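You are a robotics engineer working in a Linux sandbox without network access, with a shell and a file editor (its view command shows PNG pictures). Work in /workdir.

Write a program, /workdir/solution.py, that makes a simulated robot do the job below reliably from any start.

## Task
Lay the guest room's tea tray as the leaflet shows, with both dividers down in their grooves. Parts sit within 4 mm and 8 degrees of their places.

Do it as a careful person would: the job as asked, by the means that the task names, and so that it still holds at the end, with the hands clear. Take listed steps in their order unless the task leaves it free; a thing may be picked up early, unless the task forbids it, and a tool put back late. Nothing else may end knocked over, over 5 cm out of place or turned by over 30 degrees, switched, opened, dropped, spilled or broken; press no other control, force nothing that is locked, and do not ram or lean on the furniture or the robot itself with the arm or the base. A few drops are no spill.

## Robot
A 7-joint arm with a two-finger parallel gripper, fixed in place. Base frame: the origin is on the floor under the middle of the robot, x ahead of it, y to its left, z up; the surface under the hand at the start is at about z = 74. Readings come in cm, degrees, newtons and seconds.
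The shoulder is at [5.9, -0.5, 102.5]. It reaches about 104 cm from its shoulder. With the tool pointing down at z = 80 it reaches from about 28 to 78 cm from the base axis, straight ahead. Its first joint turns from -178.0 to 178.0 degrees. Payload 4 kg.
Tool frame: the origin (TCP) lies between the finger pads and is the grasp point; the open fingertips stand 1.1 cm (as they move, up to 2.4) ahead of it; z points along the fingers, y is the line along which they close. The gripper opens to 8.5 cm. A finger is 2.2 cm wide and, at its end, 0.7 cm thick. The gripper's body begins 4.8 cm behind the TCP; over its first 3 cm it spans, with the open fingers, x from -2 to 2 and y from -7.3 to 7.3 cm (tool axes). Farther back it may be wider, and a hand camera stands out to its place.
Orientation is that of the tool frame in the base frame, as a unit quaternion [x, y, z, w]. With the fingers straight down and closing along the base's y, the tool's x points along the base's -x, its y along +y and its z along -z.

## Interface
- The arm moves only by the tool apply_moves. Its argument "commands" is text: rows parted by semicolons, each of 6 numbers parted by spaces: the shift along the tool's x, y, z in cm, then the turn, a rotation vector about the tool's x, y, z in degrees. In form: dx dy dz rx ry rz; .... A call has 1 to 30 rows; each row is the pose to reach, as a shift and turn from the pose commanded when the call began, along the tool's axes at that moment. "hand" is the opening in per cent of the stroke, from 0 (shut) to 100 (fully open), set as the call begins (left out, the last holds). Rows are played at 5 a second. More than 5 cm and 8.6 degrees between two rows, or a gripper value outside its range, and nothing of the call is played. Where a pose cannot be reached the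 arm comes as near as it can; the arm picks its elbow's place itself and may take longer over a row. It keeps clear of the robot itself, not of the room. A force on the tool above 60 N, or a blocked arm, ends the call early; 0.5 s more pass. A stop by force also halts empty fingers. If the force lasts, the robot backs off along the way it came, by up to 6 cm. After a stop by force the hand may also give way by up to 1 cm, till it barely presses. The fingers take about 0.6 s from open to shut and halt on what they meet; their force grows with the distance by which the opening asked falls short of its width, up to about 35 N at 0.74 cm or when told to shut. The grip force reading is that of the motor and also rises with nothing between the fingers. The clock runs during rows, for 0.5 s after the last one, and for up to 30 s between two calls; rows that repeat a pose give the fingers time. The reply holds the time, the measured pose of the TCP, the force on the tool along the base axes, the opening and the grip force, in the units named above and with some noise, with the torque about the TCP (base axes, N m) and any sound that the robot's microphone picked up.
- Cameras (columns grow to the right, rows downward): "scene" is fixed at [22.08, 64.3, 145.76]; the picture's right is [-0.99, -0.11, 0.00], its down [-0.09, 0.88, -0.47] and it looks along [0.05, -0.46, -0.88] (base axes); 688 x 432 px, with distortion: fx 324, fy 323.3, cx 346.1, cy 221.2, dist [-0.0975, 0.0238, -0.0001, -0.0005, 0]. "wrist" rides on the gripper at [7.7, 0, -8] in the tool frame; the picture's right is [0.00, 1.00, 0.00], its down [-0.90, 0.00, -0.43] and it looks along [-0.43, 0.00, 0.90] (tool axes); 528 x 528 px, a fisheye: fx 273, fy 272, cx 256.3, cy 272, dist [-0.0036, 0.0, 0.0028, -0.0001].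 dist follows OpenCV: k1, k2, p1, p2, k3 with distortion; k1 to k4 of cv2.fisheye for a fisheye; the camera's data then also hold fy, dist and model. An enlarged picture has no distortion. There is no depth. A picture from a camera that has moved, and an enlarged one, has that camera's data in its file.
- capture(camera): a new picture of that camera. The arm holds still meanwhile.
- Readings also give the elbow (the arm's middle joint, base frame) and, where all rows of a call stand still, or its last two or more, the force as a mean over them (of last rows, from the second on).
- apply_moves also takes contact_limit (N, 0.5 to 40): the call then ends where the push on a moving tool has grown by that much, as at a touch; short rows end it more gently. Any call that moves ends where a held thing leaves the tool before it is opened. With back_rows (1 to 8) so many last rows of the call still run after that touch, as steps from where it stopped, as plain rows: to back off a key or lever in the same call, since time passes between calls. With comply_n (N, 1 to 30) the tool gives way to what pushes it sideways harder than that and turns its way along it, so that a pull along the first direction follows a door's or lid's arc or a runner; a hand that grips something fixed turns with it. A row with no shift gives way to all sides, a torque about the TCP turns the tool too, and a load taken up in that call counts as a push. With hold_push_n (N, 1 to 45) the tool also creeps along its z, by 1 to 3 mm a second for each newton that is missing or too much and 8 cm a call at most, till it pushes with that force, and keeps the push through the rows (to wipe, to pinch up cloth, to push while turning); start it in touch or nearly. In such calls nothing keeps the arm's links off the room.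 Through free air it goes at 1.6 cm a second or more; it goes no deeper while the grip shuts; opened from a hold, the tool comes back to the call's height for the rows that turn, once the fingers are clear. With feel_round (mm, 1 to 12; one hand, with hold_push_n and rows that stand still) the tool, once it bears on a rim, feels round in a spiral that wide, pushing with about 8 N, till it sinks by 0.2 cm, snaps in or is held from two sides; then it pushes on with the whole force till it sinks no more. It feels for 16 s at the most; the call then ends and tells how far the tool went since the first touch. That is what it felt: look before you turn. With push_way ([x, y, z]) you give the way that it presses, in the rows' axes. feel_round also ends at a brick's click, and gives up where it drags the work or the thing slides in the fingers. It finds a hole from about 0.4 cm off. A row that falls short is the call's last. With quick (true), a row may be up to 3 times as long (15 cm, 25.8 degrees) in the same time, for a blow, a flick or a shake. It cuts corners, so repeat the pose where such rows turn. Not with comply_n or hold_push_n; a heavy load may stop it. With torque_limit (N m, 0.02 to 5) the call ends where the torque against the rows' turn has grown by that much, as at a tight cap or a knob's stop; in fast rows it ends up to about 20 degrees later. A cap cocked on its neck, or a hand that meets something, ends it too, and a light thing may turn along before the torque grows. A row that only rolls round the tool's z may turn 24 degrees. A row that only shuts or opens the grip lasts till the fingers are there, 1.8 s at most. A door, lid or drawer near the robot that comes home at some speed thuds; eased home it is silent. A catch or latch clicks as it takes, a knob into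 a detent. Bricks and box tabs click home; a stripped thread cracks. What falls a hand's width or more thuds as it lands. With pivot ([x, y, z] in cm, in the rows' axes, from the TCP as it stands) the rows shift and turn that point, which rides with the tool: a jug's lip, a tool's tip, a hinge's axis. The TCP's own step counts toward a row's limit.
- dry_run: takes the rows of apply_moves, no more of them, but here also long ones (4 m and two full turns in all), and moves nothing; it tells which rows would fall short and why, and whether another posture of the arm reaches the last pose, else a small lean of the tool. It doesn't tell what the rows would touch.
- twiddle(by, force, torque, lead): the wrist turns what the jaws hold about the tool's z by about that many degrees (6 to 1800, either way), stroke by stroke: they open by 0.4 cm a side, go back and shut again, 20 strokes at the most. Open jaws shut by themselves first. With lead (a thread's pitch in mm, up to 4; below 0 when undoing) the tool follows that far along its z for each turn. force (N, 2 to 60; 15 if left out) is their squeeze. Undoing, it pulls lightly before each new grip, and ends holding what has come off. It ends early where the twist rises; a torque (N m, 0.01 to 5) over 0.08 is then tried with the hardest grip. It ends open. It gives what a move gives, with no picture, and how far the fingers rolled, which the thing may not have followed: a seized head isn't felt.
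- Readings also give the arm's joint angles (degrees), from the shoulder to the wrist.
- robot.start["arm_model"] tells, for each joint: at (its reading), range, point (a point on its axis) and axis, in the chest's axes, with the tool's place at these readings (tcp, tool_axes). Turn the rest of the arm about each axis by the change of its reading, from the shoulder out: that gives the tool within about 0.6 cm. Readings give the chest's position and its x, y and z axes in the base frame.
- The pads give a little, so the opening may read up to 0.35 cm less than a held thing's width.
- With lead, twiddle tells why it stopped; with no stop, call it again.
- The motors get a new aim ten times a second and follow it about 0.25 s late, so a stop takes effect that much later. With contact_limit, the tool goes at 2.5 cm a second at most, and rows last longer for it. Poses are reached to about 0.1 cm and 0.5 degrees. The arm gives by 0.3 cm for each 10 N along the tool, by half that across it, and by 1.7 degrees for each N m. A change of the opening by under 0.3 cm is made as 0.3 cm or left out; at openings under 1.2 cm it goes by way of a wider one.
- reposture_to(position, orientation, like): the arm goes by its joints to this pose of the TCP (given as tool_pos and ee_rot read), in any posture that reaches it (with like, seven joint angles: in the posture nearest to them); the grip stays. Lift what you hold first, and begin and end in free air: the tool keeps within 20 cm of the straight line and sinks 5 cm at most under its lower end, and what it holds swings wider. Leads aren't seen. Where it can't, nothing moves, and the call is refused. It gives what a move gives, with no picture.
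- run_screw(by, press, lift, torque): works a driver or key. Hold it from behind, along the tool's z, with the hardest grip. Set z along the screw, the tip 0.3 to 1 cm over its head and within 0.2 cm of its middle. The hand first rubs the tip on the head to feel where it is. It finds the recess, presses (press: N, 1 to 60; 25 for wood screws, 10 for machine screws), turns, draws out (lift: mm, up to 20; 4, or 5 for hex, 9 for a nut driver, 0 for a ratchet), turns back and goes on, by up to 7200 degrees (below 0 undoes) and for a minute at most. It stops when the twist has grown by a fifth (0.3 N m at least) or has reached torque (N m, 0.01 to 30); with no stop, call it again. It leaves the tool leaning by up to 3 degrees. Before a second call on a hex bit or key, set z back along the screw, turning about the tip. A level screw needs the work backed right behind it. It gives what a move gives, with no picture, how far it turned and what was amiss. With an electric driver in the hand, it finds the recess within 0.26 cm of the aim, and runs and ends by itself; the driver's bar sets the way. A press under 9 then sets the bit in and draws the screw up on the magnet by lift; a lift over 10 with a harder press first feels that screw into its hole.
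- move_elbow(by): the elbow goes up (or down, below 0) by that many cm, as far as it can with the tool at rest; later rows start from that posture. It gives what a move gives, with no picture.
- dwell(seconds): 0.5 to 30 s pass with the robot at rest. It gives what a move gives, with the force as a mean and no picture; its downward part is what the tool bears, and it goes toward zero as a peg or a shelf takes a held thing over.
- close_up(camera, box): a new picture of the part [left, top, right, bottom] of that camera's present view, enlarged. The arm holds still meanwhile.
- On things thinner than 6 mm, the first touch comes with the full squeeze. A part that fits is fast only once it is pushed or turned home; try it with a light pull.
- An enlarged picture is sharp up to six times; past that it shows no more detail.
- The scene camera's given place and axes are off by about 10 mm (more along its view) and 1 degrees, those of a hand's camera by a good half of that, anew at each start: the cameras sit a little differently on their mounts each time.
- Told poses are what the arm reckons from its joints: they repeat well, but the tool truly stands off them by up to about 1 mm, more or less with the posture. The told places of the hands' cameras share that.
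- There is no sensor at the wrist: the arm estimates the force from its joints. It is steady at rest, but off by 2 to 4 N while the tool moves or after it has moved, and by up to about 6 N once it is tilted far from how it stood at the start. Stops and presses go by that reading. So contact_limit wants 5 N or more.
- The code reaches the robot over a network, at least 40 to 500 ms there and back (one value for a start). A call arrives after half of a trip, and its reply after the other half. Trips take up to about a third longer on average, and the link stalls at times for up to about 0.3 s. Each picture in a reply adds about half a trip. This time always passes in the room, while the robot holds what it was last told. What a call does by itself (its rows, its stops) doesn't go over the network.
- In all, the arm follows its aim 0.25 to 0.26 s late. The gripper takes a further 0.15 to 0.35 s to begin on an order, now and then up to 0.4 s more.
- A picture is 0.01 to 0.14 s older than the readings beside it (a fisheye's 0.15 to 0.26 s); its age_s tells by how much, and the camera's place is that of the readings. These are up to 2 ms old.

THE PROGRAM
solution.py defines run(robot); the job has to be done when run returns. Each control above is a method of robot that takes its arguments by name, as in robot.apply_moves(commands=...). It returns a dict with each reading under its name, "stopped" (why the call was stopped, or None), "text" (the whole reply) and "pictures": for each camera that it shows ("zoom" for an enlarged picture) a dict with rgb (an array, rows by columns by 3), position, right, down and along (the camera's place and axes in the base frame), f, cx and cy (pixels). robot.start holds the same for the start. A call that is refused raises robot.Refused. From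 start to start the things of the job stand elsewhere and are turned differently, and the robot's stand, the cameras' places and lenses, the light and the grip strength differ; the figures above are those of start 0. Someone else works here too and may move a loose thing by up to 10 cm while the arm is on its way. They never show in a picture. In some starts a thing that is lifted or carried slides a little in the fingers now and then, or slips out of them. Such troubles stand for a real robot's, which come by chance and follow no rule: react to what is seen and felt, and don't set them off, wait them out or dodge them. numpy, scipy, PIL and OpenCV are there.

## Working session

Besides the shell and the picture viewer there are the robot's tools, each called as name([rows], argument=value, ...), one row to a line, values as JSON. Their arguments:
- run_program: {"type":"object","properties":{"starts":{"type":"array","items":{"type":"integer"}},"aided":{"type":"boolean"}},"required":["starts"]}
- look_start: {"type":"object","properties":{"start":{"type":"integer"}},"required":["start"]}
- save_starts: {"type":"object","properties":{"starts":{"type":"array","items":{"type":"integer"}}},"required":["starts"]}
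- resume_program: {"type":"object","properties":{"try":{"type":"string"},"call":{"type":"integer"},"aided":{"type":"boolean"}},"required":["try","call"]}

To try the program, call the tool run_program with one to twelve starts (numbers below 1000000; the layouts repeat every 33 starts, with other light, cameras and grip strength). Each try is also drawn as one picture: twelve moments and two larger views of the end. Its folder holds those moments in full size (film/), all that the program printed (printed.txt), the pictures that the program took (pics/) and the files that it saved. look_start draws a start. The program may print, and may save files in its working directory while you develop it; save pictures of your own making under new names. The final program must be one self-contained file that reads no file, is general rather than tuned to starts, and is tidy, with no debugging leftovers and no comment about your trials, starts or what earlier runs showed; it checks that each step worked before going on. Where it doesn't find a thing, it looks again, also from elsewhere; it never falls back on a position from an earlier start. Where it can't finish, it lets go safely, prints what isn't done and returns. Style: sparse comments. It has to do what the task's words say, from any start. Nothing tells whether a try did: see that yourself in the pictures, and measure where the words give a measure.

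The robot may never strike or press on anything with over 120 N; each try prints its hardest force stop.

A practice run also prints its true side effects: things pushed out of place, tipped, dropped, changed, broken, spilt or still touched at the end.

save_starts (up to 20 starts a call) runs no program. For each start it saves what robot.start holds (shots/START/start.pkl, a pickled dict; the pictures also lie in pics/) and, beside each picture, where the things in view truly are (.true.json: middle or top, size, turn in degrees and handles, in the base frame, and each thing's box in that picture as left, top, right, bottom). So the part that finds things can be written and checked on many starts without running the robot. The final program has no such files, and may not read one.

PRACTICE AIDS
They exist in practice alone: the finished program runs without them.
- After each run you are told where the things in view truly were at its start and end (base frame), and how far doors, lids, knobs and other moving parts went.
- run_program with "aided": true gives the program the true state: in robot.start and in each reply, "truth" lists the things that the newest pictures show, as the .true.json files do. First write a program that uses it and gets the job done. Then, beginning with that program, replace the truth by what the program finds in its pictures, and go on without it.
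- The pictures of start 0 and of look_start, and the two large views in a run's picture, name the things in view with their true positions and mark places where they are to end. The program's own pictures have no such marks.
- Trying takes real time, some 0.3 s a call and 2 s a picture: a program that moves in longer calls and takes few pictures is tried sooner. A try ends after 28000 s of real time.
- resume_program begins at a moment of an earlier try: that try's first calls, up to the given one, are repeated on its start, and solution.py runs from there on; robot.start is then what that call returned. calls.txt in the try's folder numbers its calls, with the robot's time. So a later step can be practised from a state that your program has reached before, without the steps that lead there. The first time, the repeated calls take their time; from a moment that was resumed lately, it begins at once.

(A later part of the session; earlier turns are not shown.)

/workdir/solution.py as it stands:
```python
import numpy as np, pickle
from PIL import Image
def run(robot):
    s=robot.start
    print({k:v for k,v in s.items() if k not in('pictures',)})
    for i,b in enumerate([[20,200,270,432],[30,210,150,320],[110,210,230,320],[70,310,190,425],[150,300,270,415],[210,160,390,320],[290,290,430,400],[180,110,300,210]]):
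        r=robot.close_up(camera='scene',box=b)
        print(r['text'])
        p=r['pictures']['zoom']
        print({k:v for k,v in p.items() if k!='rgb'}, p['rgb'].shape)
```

View /tmp/scene0.png

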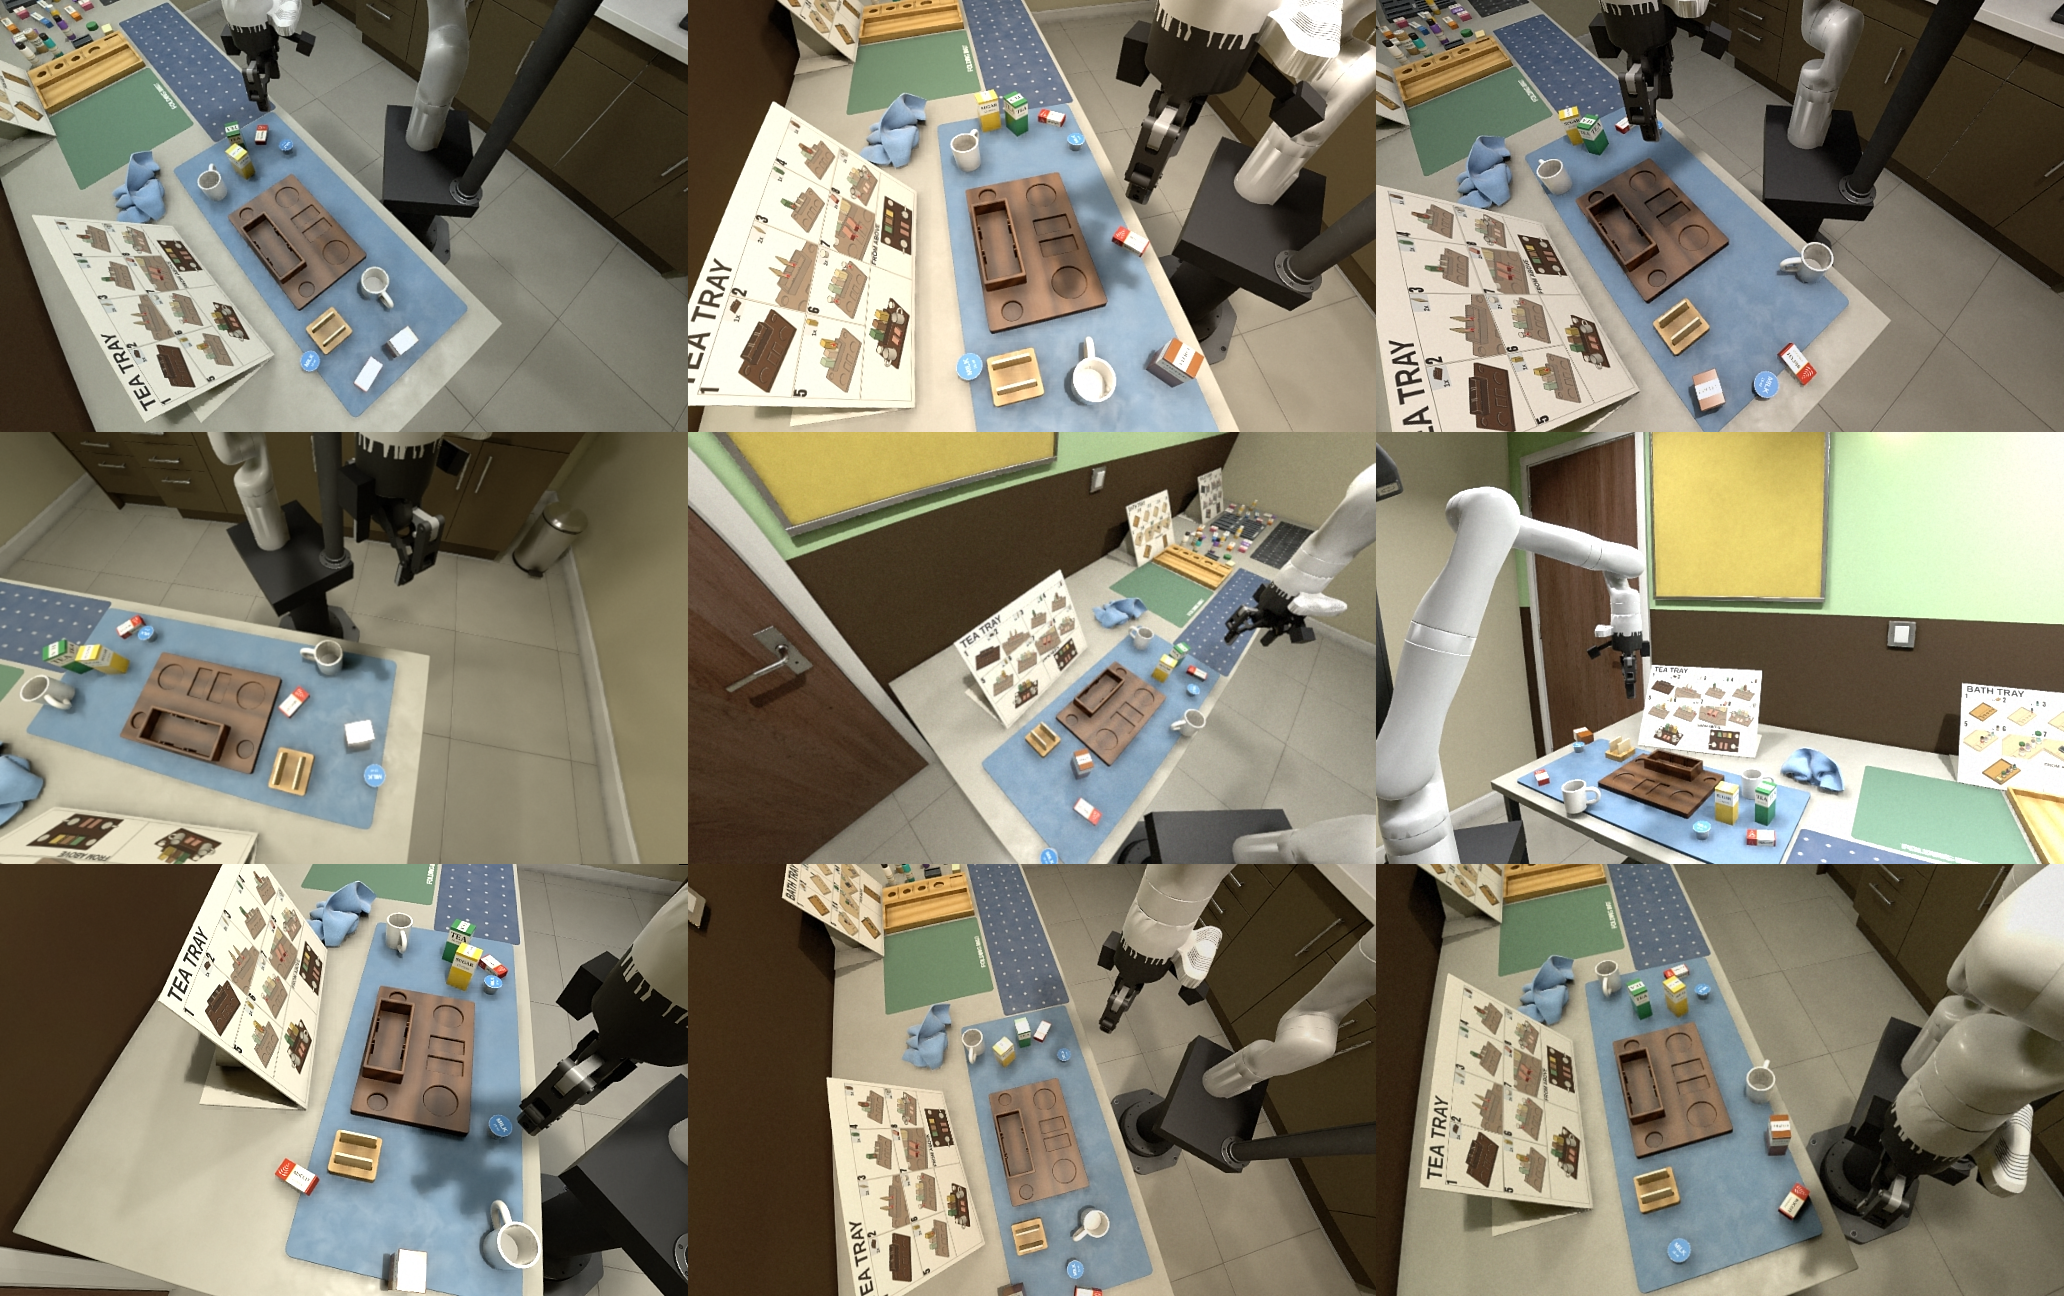

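View /tmp/wrist.png

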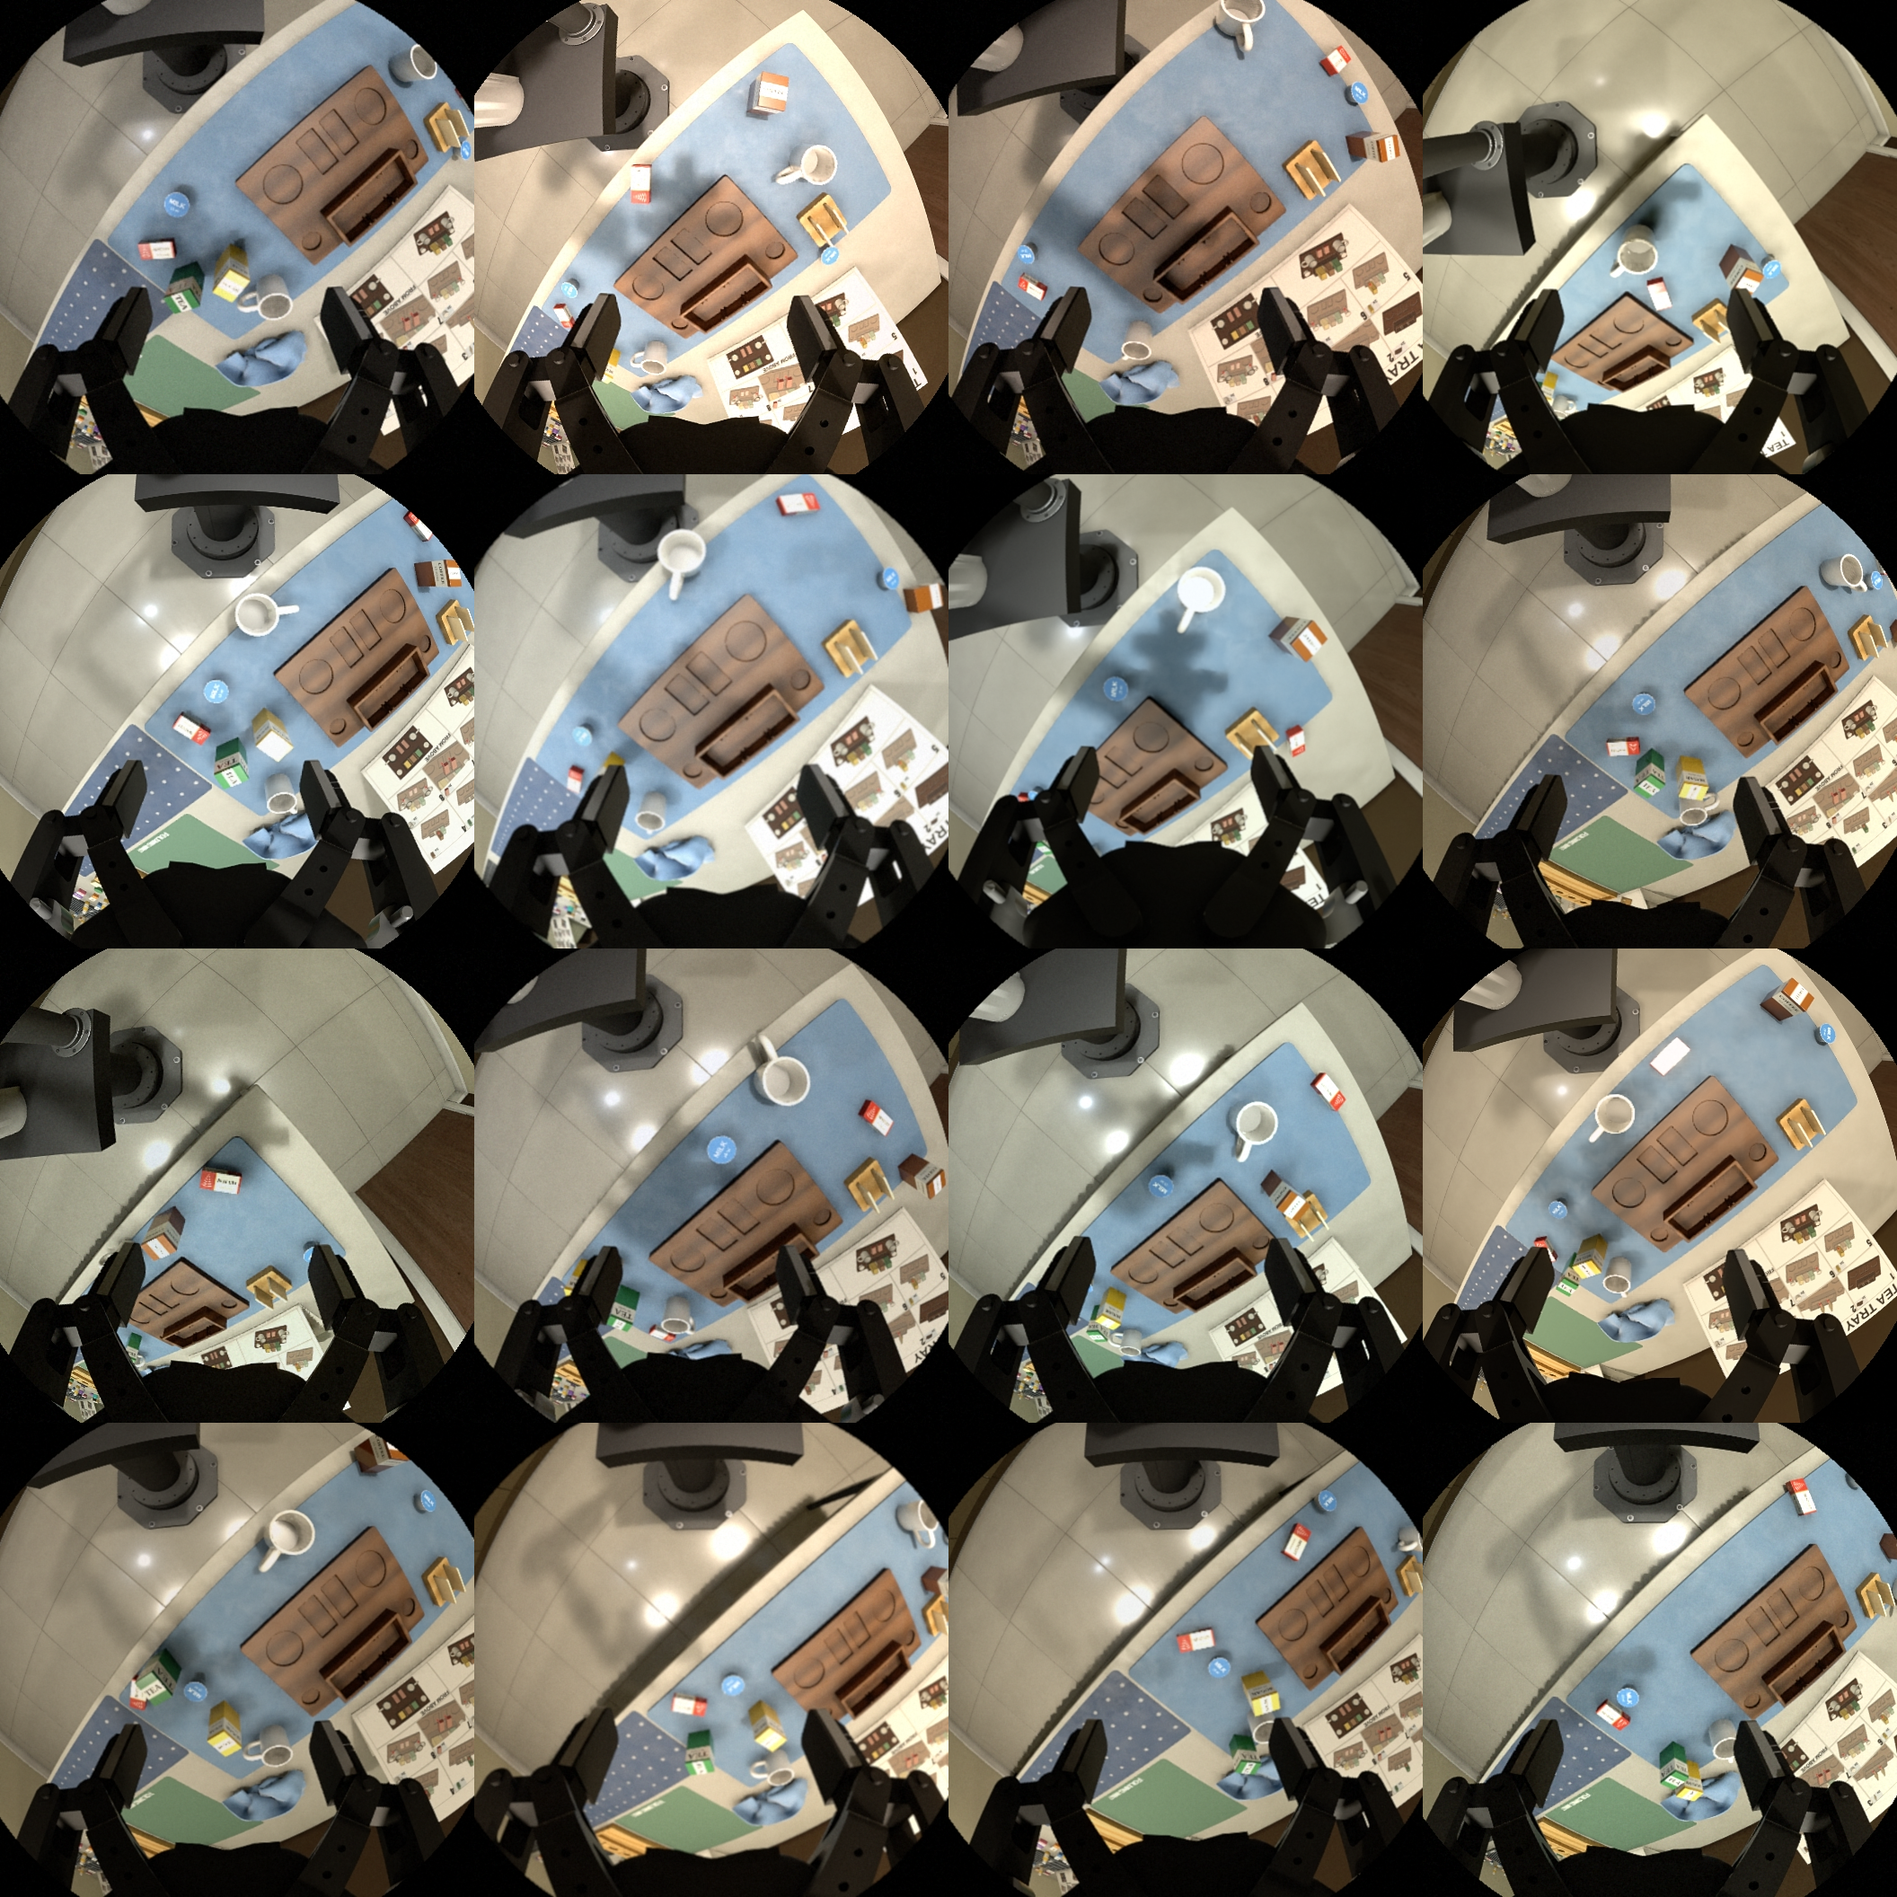

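```bash
cd /workdir; cat > /tmp/m2.py <<'E'
import json,numpy as np
for i in range(16):
  t=json.load(open(f'shots/{i}/pics/000_scene.true.json'))['things']+json.load(open(f'shots/{i}/pics/000_wrist.true.json'))['things']
  u={}
  for x in t: u[(x['name'],tuple(x['centre']))]=x
  t=sorted(u.values(),key=lambda x:x['name'])
  tr=[x for x in t if x['name']=='tea tray']
  if not tr: print(i,'no tray',[(x['name'],x['centre'],x['yaw']) for x in t]); continue
  tr=tr[0]
  a=np.radians(tr['yaw']);R=np.array([[np.cos(a),-np.sin(a)],[np.sin(a),np.cos(a)]])
  print(i,'tray',tr['centre'],tr['yaw'],tr['foot_top_z'])
  s=''
  for x in t:
    if x is tr: continue
    p=R.T@(np.array(x['centre'][:2])-tr['centre'][:2])
    s+=' | %s(%.1f,%.1f)%d'%(x['name'][:6] if 'leaf' not in x['name'] else 'leaflet',p[0],p[1],round((x['yaw']-tr['yaw']+180)%360-180))
    if x['tilt'] or (x['foot_top_z'][0]!=74.9 and x['name'][:3] not in('div','blu')): s+=' T%s %s'%(x['tilt'],x['foot_top_z'])
  print('   ',s)
E
python3 /tmp/m2.py
```

```text
0 tray [37.5, 34.6, 77.4] -45.0 [74.9, 79.9]
     | biscui(-34.4,6.9)105 | biscui(31.9,-11.4)139 | blue w(-0.1,-2.5)0 | coffee(-34.1,-1.7)-5 | divide(-24.3,7.5)0 | divide(-20.8,7.5)0 | milk p(-25.0,14.4)-69 | milk p(23.1,-14.0)109 | small (-23.3,-5.8)175 | small (25.2,7.4)-30 | sugar (24.6,-1.0)102 | tea st(32.0,-4.1)68
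1 tray [41.0, 38.2, 77.4] -45.0 [74.9, 79.9]
     | biscui(-4.5,-18.4)-139 | biscui(33.2,-13.5)-125 | blue w(0.0,-2.5)0 | coffee(-27.1,-15.1)129 | divide(-24.3,7.5)0 | divide(-20.6,7.5)0 | milk p(-19.7,13.8)8 | milk p(22.8,-16.3)8 | small (-24.5,-3.4)-13 | small (25.2,7.4)-30 | sugar (35.0,1.6)8 | tea st(32.3,-4.6)114
2 tray [41.0, 31.1, 77.4] -45.0 [74.9, 79.9]
     | biscui(-39.7,-3.5)0 T14 [74.0, 77.3] | biscui(30.5,-12.5)103 | blue w(0.0,-2.5)0 | coffee(-33.9,10.3)-111 | divide(-24.3,7.5)0 | divide(-20.7,7.6)0 | milk p(-38.7,2.8)115 | milk p(23.1,-17.0)-41 | small (-28.4,-16.4)55 | small (24.0,11.0)8 | sugar (34.4,-0.1)-17 | tea st(28.0,-2.3)32 | leaflet(-5.3,28.4)-1 T0 [74.0, 100.5]
3 no tray [('biscuit carton', [23.5, 47.9, 75.8], 17.0), ('biscuit carton', [50.1, 8.2, 75.8], 7.0), ('coffee stick carton', [16.4, 61.0, 79.3], 67.0), ('divider', [29.1, 60.7, 78.0], -45.0), ('divider', [31.7, 58.1, 78.0], -45.0), ('milk pot', [17.8, 68.4, 76.2], -31.0), ('milk pot', [46.3, 13.8, 76.2], -45.0), ('small cup', [14.0, 43.0, 78.1], -45.0), ('small cup', [68.6, 18.8, 78.1], 113.0), ('sugar stick carton', [55.9, 17.3, 79.3], -119.0), ('tea stick carton', [62.6, 12.1, 79.3], 84.0)]
4 tray [44.5, 27.6, 77.4] -45.0 [74.9, 79.9]
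     | biscui(-27.4,-12.7)99 | biscui(31.7,-12.8)-82 | blue w(0.1,-2.5)0 | coffee(-21.1,-4.7)152 | divide(-24.3,7.6)0 | divide(-20.6,7.5)0 | milk p(-40.3,-13.0)-106 T23 [73.6, 77.8] | milk p(23.3,-14.8)-158 | small (9.1,-18.2)146 | small (29.6,10.3)85 | sugar (21.6,-4.0)6 | tea st(30.1,-4.5)72
5 tray [51.6, 27.6, 77.4] -45.0 [74.9, 79.9]
     | biscui(-31.7,-15.6)-25 | biscui(33.4,-9.2)21 | blue w(0.1,-2.5)0 | coffee(-44.5,11.2)160 T90 [74.0, 77.4] | divide(-24.3,7.5)0 | divide(-20.6,7.5)0 | milk p(-37.1,2.9)-180 | milk p(21.0,-13.5)0 | small (-10.6,-18.8)33 | small (26.4,7.4)34 | sugar (23.3,-5.7)92 | tea st(31.5,-1.6)-4 | leaflet(-5.3,31.6)14 T0 [74.0, 100.5]
6 tray [48.1, 31.1, 77.4] -45.0 [74.9, 79.9]
     | biscui(-27.7,15.6)-110 T12 [74.0, 77.2] | biscui(27.7,-14.0)46 | blue w(-0.0,-2.5)0 | coffee(-37.8,-2.3)-85 | divide(-24.3,7.5)0 | divide(-20.8,7.5)0 | milk p(-12.9,-14.8)-146 | milk p(21.0,-13.5)0 | small (-30.1,-15.5)20 | small (29.6,8.0)-160 | sugar (21.5,-6.6)-17 | tea st(29.4,-5.1)162
7 tray [44.5, 41.7, 77.4] -45.0 [74.9, 79.9]
     | biscui(-38.7,-2.5)67 | biscui(30.7,-9.6)-40 | blue w(-0.0,-2.4)0 | coffee(-34.2,13.9)-176 | divide(-24.3,7.6)0 | divide(-20.7,7.6)0 | milk p(-32.0,-1.1)-4 | milk p(21.1,-13.4)0 | small (-23.5,-6.4)114 | small (29.0,11.3)163 | sugar (24.8,2.9)-149 | tea st(29.6,-3.5)92
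8 no tray [('biscuit carton', [21.1, 42.4, 75.8], 80.0), ('biscuit carton', [71.8, 0.3, 75.8], -124.0), ('coffee stick carton', [28.8, 33.3, 79.3], 30.0), ('divider', [43.3, 53.6, 78.0], -45.0), ('divider', [45.8, 51.1, 78.0], -45.0), ('milk pot', [35.2, 59.7, 76.2], 164.0), ('milk pot', [61.8, 3.8, 76.2], 73.0), ('small cup', [37.0, 22.3, 78.1], -82.0), ('small cup', [84.4, 13.1, 78.1], 120.0), ('sugar stick carton', [65.1, 10.8, 79.3], -113.0), ('tea stick carton', [72.6, 15.5, 79.3], 59.0)]
9 tray [55.2, 38.2, 77.4] -45.0 [74.9, 79.9]
     | biscui(-30.2,-1.5)108 | biscui(34.1,8.2)-80 | blue w(-0.0,-2.5)0 | coffee(-32.3,12.2)84 | divide(-24.3,7.5)0 | divide(-20.7,7.4)0 | milk p(-8.2,-15.1)-165 | milk p(21.0,-13.5)0 | small (-20.6,-18.6)-109 | small (22.3,4.9)79 | sugar (27.2,-16.3)34 | tea st(27.6,-6.5)14
10 tray [58.7, 34.6, 77.4] -45.0 [74.9, 79.9]
     | biscui(-38.9,-8.8)-82 | biscui(32.9,-10.0)38 | blue w(-0.1,-2.5)0 | coffee(-21.5,-2.0)-166 | divide(-24.3,7.5)0 | divide(-20.7,7.6)0 | milk p(-7.7,-16.1)-83 | milk p(22.6,-11.4)67 | small (-23.3,-13.6)32 | small (33.4,8.5)-63 | sugar (21.5,-4.0)6 | tea st(29.6,-1.8)-27
11 tray [44.5, 34.6, 77.4] -45.0 [74.9, 79.9]
     | biscui(-12.0,-16.6)-178 | biscui(34.5,-8.5)59 | blue w(-0.0,-2.4)0 | coffee(-33.3,-12.0)13 | divide(-24.3,7.6)0 | divide(-20.7,7.6)0 | milk p(-38.5,-2.5)42 | milk p(22.0,-12.4)179 | small (1.8,-16.1)0 | small (26.4,8.0)58 | sugar (24.5,-1.6)-109 | tea st(32.4,-1.3)97
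12 tray [48.1, 45.3, 77.4] -45.0 [74.9, 79.9]
     | biscui(-40.0,-16.6)63 T15 [74.0, 77.2] | biscui(33.5,-17.0)-153 | blue w(-0.0,-2.5)0 | coffee(-23.2,-18.5)149 | divide(-24.3,7.4)0 | divide(-20.6,7.5)0 | milk p(-28.1,-6.9)108 | milk p(25.1,-10.3)-86 | small (-0.1,-17.5)11 | small (25.2,7.3)-30 | sugar (26.2,-2.5)-8 | tea st(25.7,-16.8)166
13 tray [51.6, 34.6, 77.4] -45.0 [74.9, 79.9]
     | biscui(-39.7,-11.7)-51 T14 [74.0, 77.3] | biscui(30.0,-15.4)-57 | blue w(-0.0,-2.4)0 | coffee(-24.8,-0.5)-91 | divide(-24.3,7.5)0 | divide(-20.7,7.6)0 | milk p(-36.5,-4.2)171 | milk p(20.9,-13.4)0 | small (-26.2,-12.4)77 | small (28.8,7.8)-42 | sugar (21.5,-4.0)6 | tea st(34.6,-7.6)60
14 tray [44.5, 34.6, 77.4] -45.0 [74.9, 79.9]
     | biscui(-0.4,-15.8)21 | biscui(24.7,-15.1)148 | coffee(-37.9,7.8)167 | divide(-24.3,7.6)0 | divide(-20.7,7.6)0 | milk p(-10.5,-18.0)4 | milk p(25.1,-8.7)92 | small (-25.4,-0.1)-8 | small (26.7,8.8)91 | sugar (22.6,-0.6)-117 | tea st(34.2,10.0)-149
15 tray [51.6, 27.6, 77.4] -45.0 [74.9, 79.9]
     | biscui(-18.5,-17.5)72 | biscui(33.6,-10.7)-90 | blue w(0.1,-2.5)0 | coffee(-33.9,2.3)-166 | divide(-24.3,7.5)0 | divide(-20.6,7.5)0 | milk p(-33.7,-13.7)-99 | milk p(27.9,-12.0)47 | small (-31.3,14.1)40 | small (22.0,9.3)66 | sugar (33.6,10.8)-163 | tea st(32.5,4.8)98
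```

```bash
mkdir -p /workdir/dev && cd /workdir; cat > dev/base.py <<'E'
import numpy as np, pickle, cv2
from scipy.spatial.transform import Rotation as Rot

def pose(R, p):
    T = np.eye(4); T[:3, :3] = R; T[:3, 3] = p
    return T
def inv(T):
    return pose(T[:3, :3].T, -T[:3, :3].T @ T[:3, 3])
def rot(axis, deg):
    return Rot.from_euler(axis, deg, degrees=True).as_matrix()
DOWN = np.diag([1., -1., -1.])
def down(p, yaw, pitch=0, roll=0):
    return pose(rot('z', yaw) @ DOWN @ rot('y', pitch) @ rot('x', roll), p)
def wrap(a): return (a + 180) % 360 - 180
def azim(p): return np.degrees(np.arctan2(p[1], p[0] - 6))
def split(R):
    M = R @ DOWN
    q = Rot.from_matrix(M).as_quat()
    yaw = np.degrees(2 * np.arctan2(q[2], q[3]))
    return wrap(yaw), Rot.from_matrix(rot('z', -yaw) @ M).as_rotvec()

class Arm:
    def __init__(s, robot):
        s.robot = robot; s.r = robot.start; s.log = []
    @property
    def T(s): return pose(Rot.from_quat(s.r['ee_rot']).as_matrix(), s.r['tool_pos'])
    def go(s, G, step=4.5, **kw):
        A = s.T
        ya, sa = split(A[:3, :3]); yb, sb = split(G[:3, :3])
        aa, ab = azim(A[:3, 3]), azim(G[:3, 3])
        j7 = s.r['joint angles'][6]
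        ya = aa + j7 + wrap(ya - aa - j7); yb = ab + wrap(yb - ab)
        n = int(max(np.linalg.norm(G[:3, 3] - A[:3, 3]) / step, (abs(yb - ya) + np.degrees(np.linalg.norm(sb - sa))) / 8)) + 1
        P = [pose(rot('z', ya + (yb - ya) * t) @ Rot.from_rotvec(sa + (sb - sa) * t).as_matrix() @ DOWN, A[:3, 3] * (1 - t) + G[:3, 3] * t) for t in np.arange(1, n + 1) / n]
        P.append(G)
        while P:
            A = s.T
            rows = [inv(A) @ Q for Q in P[:28]]; P = P[28:]
            s.r = s.robot.apply_moves(commands='; '.join(' '.join('%.3f' % v for v in [*D[:3, 3], *Rot.from_matrix(D[:3, :3]).as_rotvec(degrees=True)]) for D in rows), **kw)
            if s.r['stopped']: print('stopped', s.r['stopped']); break
        return s.r
    def keep(s, r, name, tag):
        p = r['pictures'][name]
        s.log.append(dict(tag=tag, pic=p, T=s.T, r={k: v for k, v in r.items() if k != 'pictures'}))
        return p
    def snap(s, tag, cam='wrist'):
        return s.keep(s.robot.capture(camera=cam), cam, tag)
    def zoom(s, box, tag, cam='wrist'):
        return s.keep(s.robot.close_up(camera=cam, box=[int(b) for b in box]), 'zoom', tag)
    def save(s): pickle.dump(s.log, open('log.pkl', 'wb'))

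def project(p, X):
    X = np.atleast_2d(X) - p['position']
    c = np.stack([X @ p['right'], X @ p['down'], X @ p['along']], 1)
    if p.get('model') == 'fisheye':
        r = np.hypot(c[:, 0], c[:, 1]); th = np.arctan2(r, c[:, 2]); k = p['dist']
        td = th * (1 + k[0] * th**2 + k[1] * th**4 + k[2] * th**6 + k[3] * th**8)
        return np.stack([p['f'] * td * c[:, 0] / r + p['cx'], p['fy'] * td * c[:, 1] / r + p['cy']], 1)
    u = c[:, :2] / c[:, 2:]
    if p.get('model') == 'radial':
        r2 = (u**2).sum(1, keepdims=True); k = p['dist']; u = u * (1 + k[0] * r2 + k[1] * r2**2)
    return u * p['f'] + [p['cx'], p['cy']]
def boxof(p, X, m=5):
    u = project(p, X); h, w = p['rgb'].shape[:2]
    return np.clip([*(u.min(0) - m), *(u.max(0) + m)], 0, [w, h, w, h])
def ball(c, r): return np.array(c) + r * np.vstack([np.eye(3), -np.eye(3)])
E
cat > dev/e1.py <<'E'
def run(robot):
    a = Arm(robot)
    tr = [t for t in robot.start['truth'] if t['name'] == 'tea tray'][0]
    W = pose(rot('z', tr['yaw']), [*tr['centre'][:2], 0])
    w = lambda *p: (W @ [*p, 1])[:3]
    sc = robot.start['pictures']['scene']
    r = a.go(down(w(-3, 0, 102), 45, 0)); print(r['text'], list(r['pictures']))
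    a.zoom(boxof(sc, ball(a.T[:3, 3] + [0, 0, 12], 18)), 'grip', 'scene')
    r = a.go(down(w(-3, 0, 102), -45, 0)); print(r['text'])
    a.zoom(boxof(sc, ball(a.T[:3, 3] + [0, 0, 12], 18)), 'grip', 'scene')
    r = a.go(down(w(-3, 0, 102), -45, 0), hand=30); print(r['text'])
    a.zoom(boxof(sc, ball(a.T[:3, 3] + [0, 0, 5], 10)), 'grip', 'scene')
    r = a.go(down(w(-3, 0, 102), -45, 0), hand=100); print(r['text'])
    a.zoom(boxof(sc, ball(a.T[:3, 3] + [0, 0, 5], 10)), 'grip', 'scene')
    r = a.go(down(w(-3, 5, 100), 45, 65)); print(r['text'])
    p = a.snap('leaf')
    print({k: v for k, v in r.items() if k not in ('pictures', 'truth')})
    for b in ([100,100,430,430],[130,100,270,240],[260,100,400,240],[130,200,270,340],[260,200,400,340]):
        a.zoom(b, 'leaf')
    a.save()
E
cat dev/base.py dev/e1.py > solution.py
```

```text
(no output)
```

run_program(starts=[5], aided=true)

```text
start 5: the program ran to its end; ended at 17 s after 15 calls; force stops 0; side effects: none; picture: runs/003_start5/film.png
truly, at the start (base frame, cm): divider middle [39.7, 50.1, 78.0], turned -45.0 degrees; small cup middle [30.8, 21.8, 78.1], turned -12.0 degrees; milk pot middle [27.4, 55.9, 76.2], turned 135.0 degrees; biscuit carton middle [18.1, 39.0, 75.8], turned -70.0 degrees; divider middle [42.3, 47.5, 78.0], turned -45.0 degrees; small cup middle [75.5, 14.2, 78.1], turned -11.0 degrees; milk pot middle [56.9, 3.2, 76.2], turned -45.0 degrees; biscuit carton middle [68.7, -2.5, 75.8], turned -24.0 degrees; tea stick carton middle [72.8, 4.2, 79.3], turned -49.0 degrees; coffee stick carton middle [28.1, 67.0, 75.7], turned 115.0 degrees; sugar stick carton middle [64.1, 7.1, 79.3], turned 47.0 degrees; tea tray middle [51.6, 27.6, 77.4], turned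 -45.0 degrees; blue work board middle [49.9, 25.8, 75.4], turned -45.0 degrees; tea tray leaflet middle [70.2, 53.7, 87.3], turned -31.0 degrees
truly, at the end (base frame, cm): divider middle [39.7, 50.1, 78.0], turned -45.0 degrees; small cup middle [30.8, 21.8, 78.1], turned -12.0 degrees; milk pot middle [27.4, 55.9, 76.2], turned 135.0 degrees; biscuit carton middle [18.1, 39.0, 75.8], turned -70.0 degrees; divider middle [42.3, 47.5, 78.0], turned -45.0 degrees; small cup middle [75.5, 14.2, 78.1], turned -11.0 degrees; milk pot middle [56.9, 3.2, 76.2], turned -45.0 degrees; biscuit carton middle [68.7, -2.5, 75.8], turned -24.0 degrees; tea stick carton middle [72.8, 4.2, 79.3], turned -49.0 degrees; coffee stick carton middle [28.1, 67.0, 75.7], turned 115.0 degrees; sugar stick carton middle [64.1, 7.1, 79.3], turned 47.0 degrees; tea tray middle [51.6, 27.6, 77.4], turned -45.0 degrees; blue work board middle [49.9, 25.8, 75.4], turned -45.0 degrees; tea tray leaflet middle [70.2, 53.7, 87.3], turned -31.0 degrees
orce: [0.0, -0.7, 0.5]
torque: [0.11, -0.2, 0.02]
opening: 8.5
gripper_force: 0.0
joint angles: [52.0, 32.8, 32.6, 70.0, -17.2, 81.8, -66.2]
elbow: [20.7, 17.8, 137.7]
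joints allow a turn about the tool's z of: [130.0, -290.0]
chest position: [-0.01, -0.0, 102.48]
chest axes: [[1.0, 0.0, 0.0], [0.0, 1.0, 0.0], [0.0, 0.0, 1.0]]
time: 8.8
tool_pos: [49.49, 29.75, 101.94]
ee_rot: [0.924, -0.382, -0.001, 0.0]
ft_force: [-0.8, -0.9, 0.1]
torque: [0.25, -0.26, 0.01]
opening: 2.52
gripper_force: 0.1
joint angles: [52.0, 32.9, 32.5, 70.0, -17.2, 81.7, -66.1]
elbow: [20.79, 17.8, 137.59]
joints allow a turn about the tool's z of: [130.0, -290.0]
chest position: [-0.01, -0.0, 102.48]
chest axes: [[1.0, 0.0, 0.0], [0.0, 1.0, 0.0], [0.0, 0.0, 1.0]]
time: 10.5
tool_pos: [49.49, 29.74, 101.99]
ee_rot: [0.924, -0.382, -0.001, 0.0]
ft_force: [-1.1, -0.9, 0.2]
torque: [0.25, -0.3, 0.02]
opening: 8.5
gripper_force: 0.0
joint angles: [52.0, 32.9, 32.5, 70.1, -17.2, 81.7, -66.1]
elbow: [20.7, 17.81, 137.61]
joints allow a turn about the tool's z of: [130.0, -290.0]
chest position: [-0.01, -0.0, 102.48]
chest axes: [[1.0, 0.0, 0.0], [0.0, 1.0, 0.0], [0.0, 0.0, 1.0]]
time: 15.5
tool_pos: [52.99, 33.25, 100.04]
ee_rot: [0.779, 0.323, 0.497, -0.205]
ft_force: [-0.6, 0.3, -0.1]
torque: [0.07, -0.25, 0.04]
opening: 8.5
gripper_force: 0.0
joint angles: [64.6, 29.7, 51.9, 132.1, 43.1, -54.8, -40.0]
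elbow: [15.79, 18.9, 138.79]
joints allow a turn about the tool's z of: [330.0, -280.0]
chest position: [-0.01, -0.0, 102.48]
chest axes: [[1.0, 0.0, 0.0], [0.0, 1.0, 0.0], [0.0, 0.0, 1.0]]
{'stopped': None, 'text': "time: 15.5\ntool_pos: [52.99, 33.25, 100.04]\nee_rot: [0.779, 0.323, 0.497, -0.205]\nft_force: [-0.6, 0.3, -0.1]\ntorque: [0.07, -0.25, 0.04]\nopening: 8.5\ngripper_force: 0.0\njoint angles: [64.6, 29.7, 51.9, 132.1, 43.1, -54.8, -40.0]\nelbow: [15.79, 18.9, 138.79]\njoints allow a turn about the tool's z of: [330.0, -280.0]\nchest position: [-0.01, -0.0, 102.48]\nchest axes: [[1.0, 0.0, 0.0], [0.0, 1.0, 0.0], [0.0, 0.0, 1.0]]", 'time': 15.5, 'tool_pos': [52.99, 33.25, 100.04], 'ee_rot': [0.779, 0.323, 0.497, -0.205], 'ft_force': [-0.6, 0.3, -0.1], 'torque': [0.07, -0.25, 0.04], 'opening': 8.5, 'gripper_force': 0.0, 'joint angles': [64.6, 29.7, 51.9, 132.1, 43.1, -54.8, -40.0], 'elbow': [15.79, 18.9, 138.79], "joints allow a turn about the tool's z of": [330.0, -280.0], 'chest position': [-0.01, -0.0, 102.48], 'chest axes': [[1.0, 0.0, 0.0], [0.0, 1.0, 0.0], [0.0, 0.0, 1.0]]}
```

```bash
cd /workdir; ls runs/003_start5 runs/003_start5/pics | tr '\n' ' '; python3 -c "
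from PIL import Image; import numpy as np
d='runs/003_start5/pics/'
import glob
f=sorted(glob.glob(d+'*zoom.png'))
I=[np.array(Image.open(x).convert('RGB')) for x in f]
print([i.shape for i in I])
Image.fromarray(np.vstack([np.hstack(I[:2]),np.hstack(I[2:4])])).save('/tmp/a.png')
Image.fromarray(np.vstack([np.hstack(I[4:7]),np.hstack(I[7:9]+[np.array(Image.open(sorted(glob.glob(d+'*wrist.png'))[-1]).convert('RGB'))])])).save('/tmp/b.png')
"
```

```text
runs/003_start5: calls.txt film film.png log.pkl pics printed.txt solution.py  runs/003_start5/pics: 000_scene.json 000_scene.png 000_wrist.json 000_wrist.png 002_zoom.json 002_zoom.png 005_zoom.json 005_zoom.png 007_zoom.json 007_zoom.png 009_zoom.json 009_zoom.png 012_wrist.json 012_wrist.png 013_zoom.json 013_zoom.png 014_zoom.json 014_zoom.png 015_zoom.json 015_zoom.png 016_zoom.json 016_zoom.png 017_zoom.json 017_zoom.png [(433, 688, 3), (433, 688, 3), (433, 688, 3), (433, 688, 3), (528, 528, 3), (528, 528, 3), (528, 528, 3), (528, 528, 3), (528, 528, 3)]
```

View /tmp/a.png

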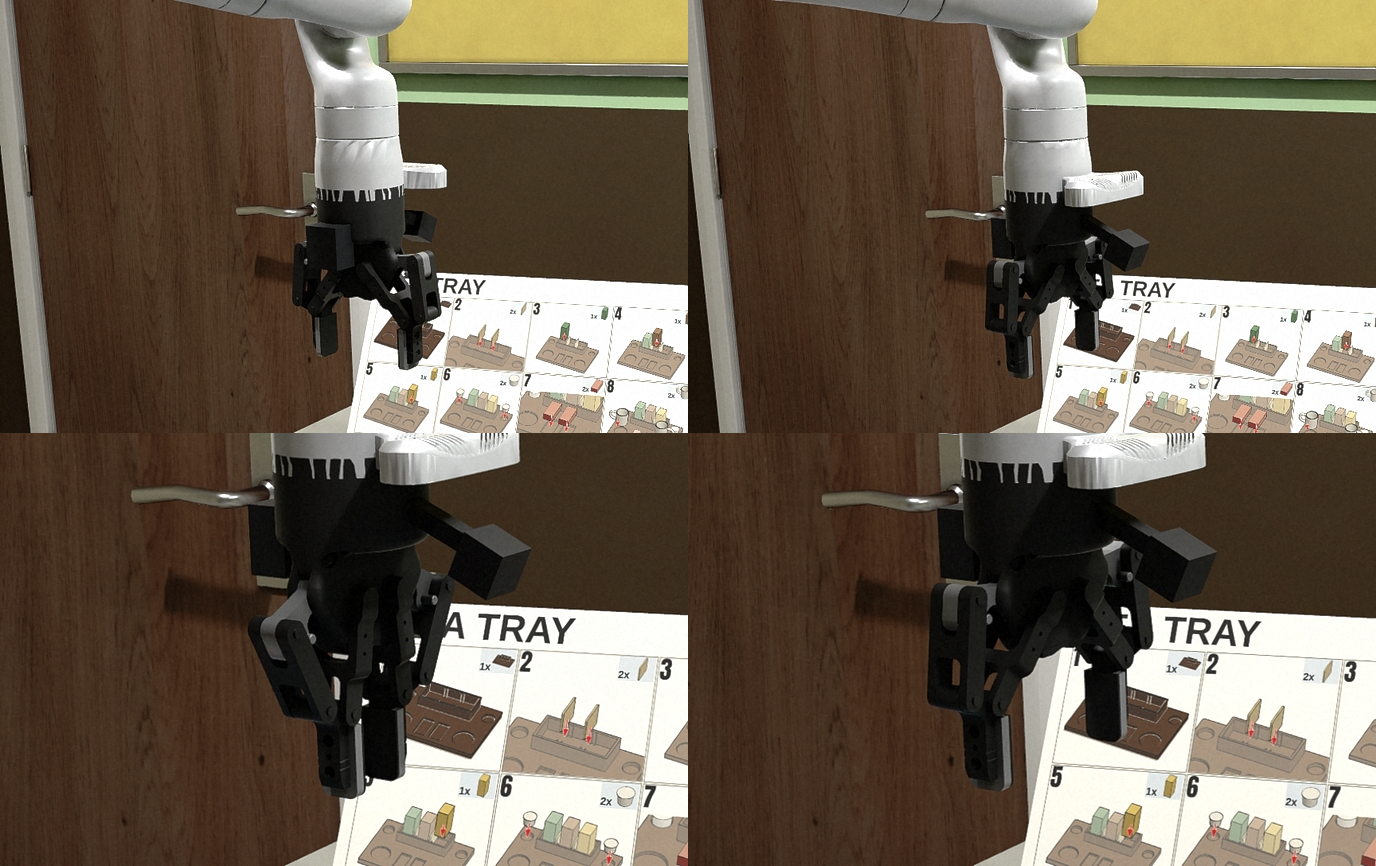

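View /tmp/b.png

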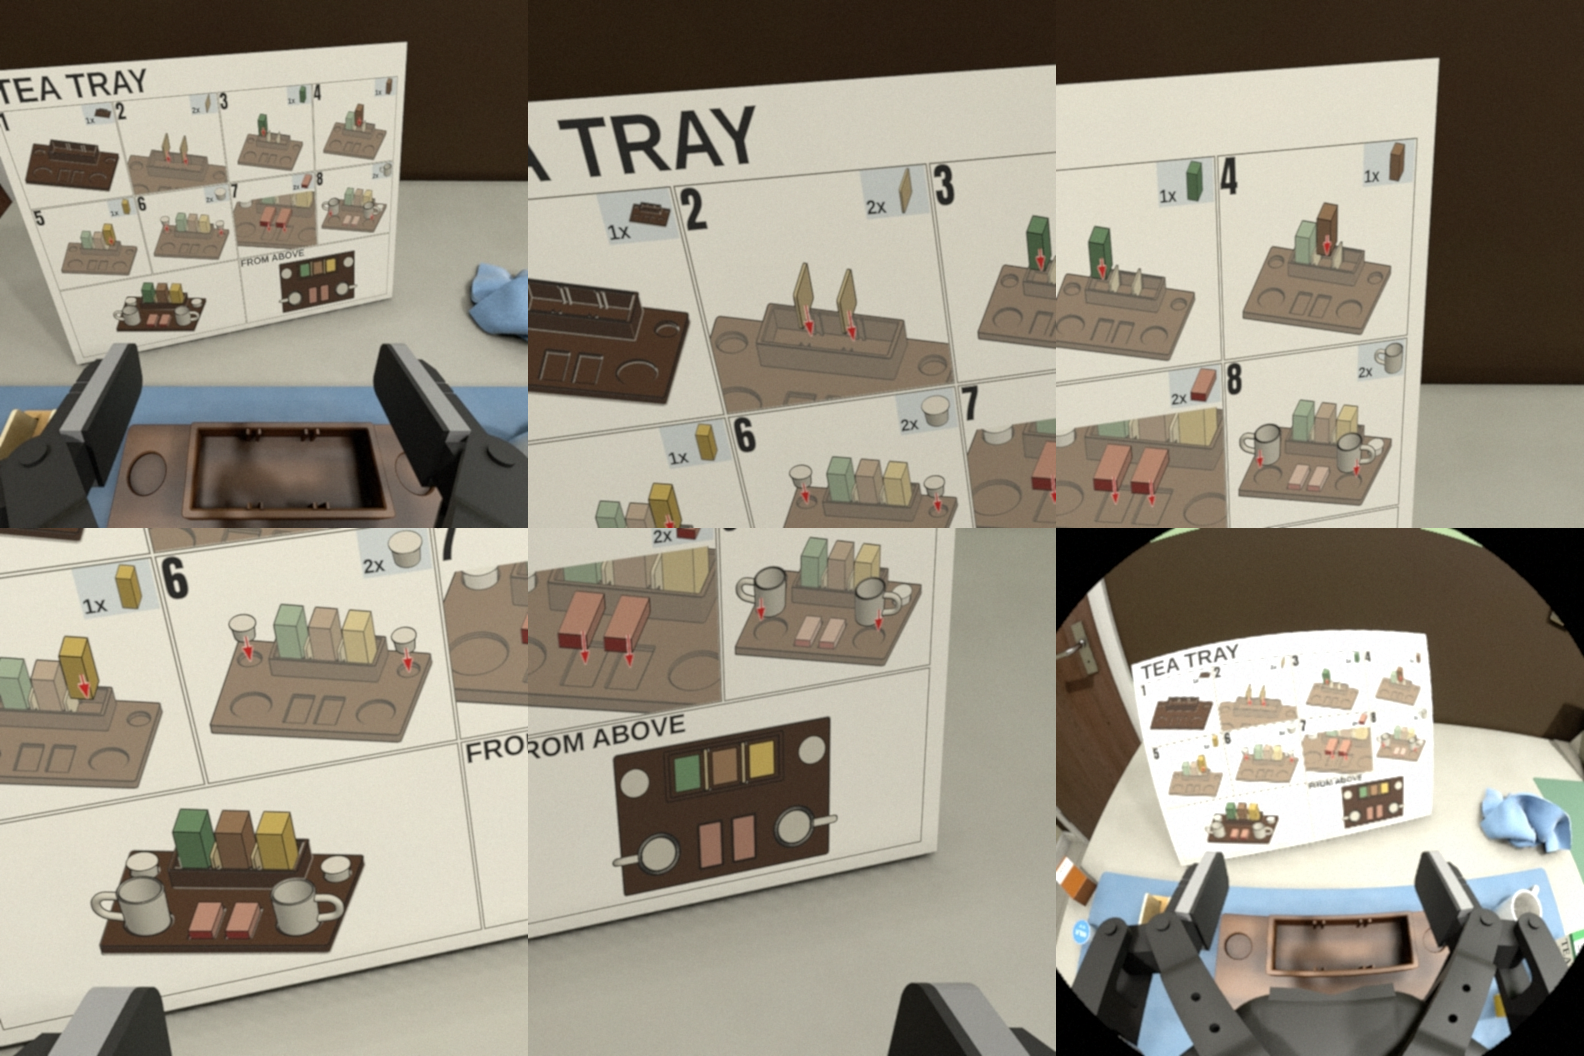

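```bash
cd /workdir; cat > dev/e2.py <<'E'
def run(robot):
    a = Arm(robot)
    tr = [t for t in robot.start['truth'] if t['name'] == 'tea tray'][0]
    W = pose(rot('z', tr['yaw']), [*tr['centre'][:2], 0])
    w = lambda *p: (W @ [*p, 1])[:3]
    p0 = robot.start['pictures']['wrist']
    T0 = a.T
    C = pose(np.stack([p0['right'], p0['down'], p0['along']], 1), p0['position'])
    X = inv(T0) @ C
    def cur():
        C = a.T @ X
        return dict(p0, position=C[:3, 3], right=C[:3, 0], down=C[:3, 1], along=C[:3, 2])
    def look(c, yaw, h, d, pitch=0):
        G = down([0, 0, 0], yaw, pitch)
        G[:3, 3] = np.array(c) - G[:3, :3] @ [d, 0, h]
        a.go(G)
    c = w(0, 0, 76)
    az = azim(c)
    things = {}
    for dy, h, d, pit in ((140, 24, 5, 0), (70, 24, 5, 0), (0, 24, 5, 0), (0, 24, 5, -20), (-70, 24, 5, 0), (-140, 24, 5, 0), (-90, 24, 5, -20)):
        look(c, az + dy, h, d, pit)
        a.zoom(boxof(cur(), [w(x, y, 76) for x in (-16, 16) for y in (-11, 11)]), 'tray')
        a.zoom(boxof(cur(), [w(x, y, 78) for x in (-5, 5) for y in (1, 10)]), 'box')
    r = robot.capture(camera='scene')
    for t in r['truth'] + robot.start['truth']: things[(t['name'], tuple(t['centre']))] = t
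    for t in things.values():
        if t['name'] in ('tea tray', 'blue work board', 'tea tray leaflet'): continue
        c = np.array(t['centre']); az = azim(c)
        for dy, h, d, pit in ((-110, 16, 0, 0), (0, 16, 0, -20), (110, 16, 0, -20)):
            look(c, az + dy, h, d, pit)
            a.zoom(boxof(cur(), ball(c, np.linalg.norm(t['size']) / 2 + .5)), t)
    a.save()
E
cat dev/base.py dev/e2.py > solution.py
```

```text
(no output)
```

run_program(starts=[4], aided=true)

```text
start 4: the program ran to its end; ended at 230 s after 95 calls; force stops 0; side effects: none; picture: runs/004_start4/film.png
truly, at the start (base frame, cm): divider middle [32.7, 50.1, 78.0], turned -45.0 degrees; small cup middle [38.0, 8.3, 78.1], turned 101.0 degrees; milk pot middle [6.8, 46.9, 75.7], turned -151.0 degrees; biscuit carton middle [16.1, 38.0, 75.8], turned 54.0 degrees; divider middle [35.2, 47.5, 78.0], turned -45.0 degrees; small cup middle [72.7, 13.9, 78.1], turned 40.0 degrees; milk pot middle [50.5, 0.7, 76.2], turned 157.0 degrees; biscuit carton middle [57.9, -3.9, 75.8], turned -127.0 degrees; tea stick carton middle [62.6, 3.1, 79.3], turned 27.0 degrees; coffee stick carton middle [26.2, 39.2, 79.3], turned 107.0 degrees; sugar stick carton middle [56.9, 9.5, 79.3], turned -39.0 degrees; tea tray middle [44.5, 27.6, 77.4], turned -45.0 degrees; blue work board middle [42.8, 25.8, 75.4], turned -45.0 degrees
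truly, at the end (base frame, cm): divider middle [32.7, 50.1, 78.0], turned -45.0 degrees; small cup middle [38.0, 8.3, 78.1], turned 101.0 degrees; milk pot middle [6.8, 46.9, 75.7], turned -151.0 degrees; biscuit carton middle [16.1, 38.0, 75.8], turned 54.0 degrees; divider middle [35.2, 47.5, 78.0], turned -45.0 degrees; small cup middle [72.7, 13.9, 78.1], turned 40.0 degrees; milk pot middle [50.5, 0.7, 76.2], turned 157.0 degrees; biscuit carton middle [57.9, -3.9, 75.8], turned -127.0 degrees; tea stick carton middle [62.6, 3.1, 79.3], turned 27.0 degrees; coffee stick carton middle [26.2, 39.2, 79.3], turned 107.0 degrees; sugar stick carton middle [56.9, 9.5, 79.3], turned -39.0 degrees; tea tray middle [44.5, 27.6, 77.4], turned -45.0 degrees; blue work board middle [42.8, 25.8, 75.4], turned -45.0 degrees; towel middle [87.7, 18.0, 76.4], its own corners [[92.1, 28.1, 74.3], [97.0, 17.9, 74.3], [89.3, 5.6, 76.9], [81.5, 26.0, 74.5]], 24% lying open; tea tray leaflet middle [59.7, 53.2, 87.3], turned -39.0 degrees
```

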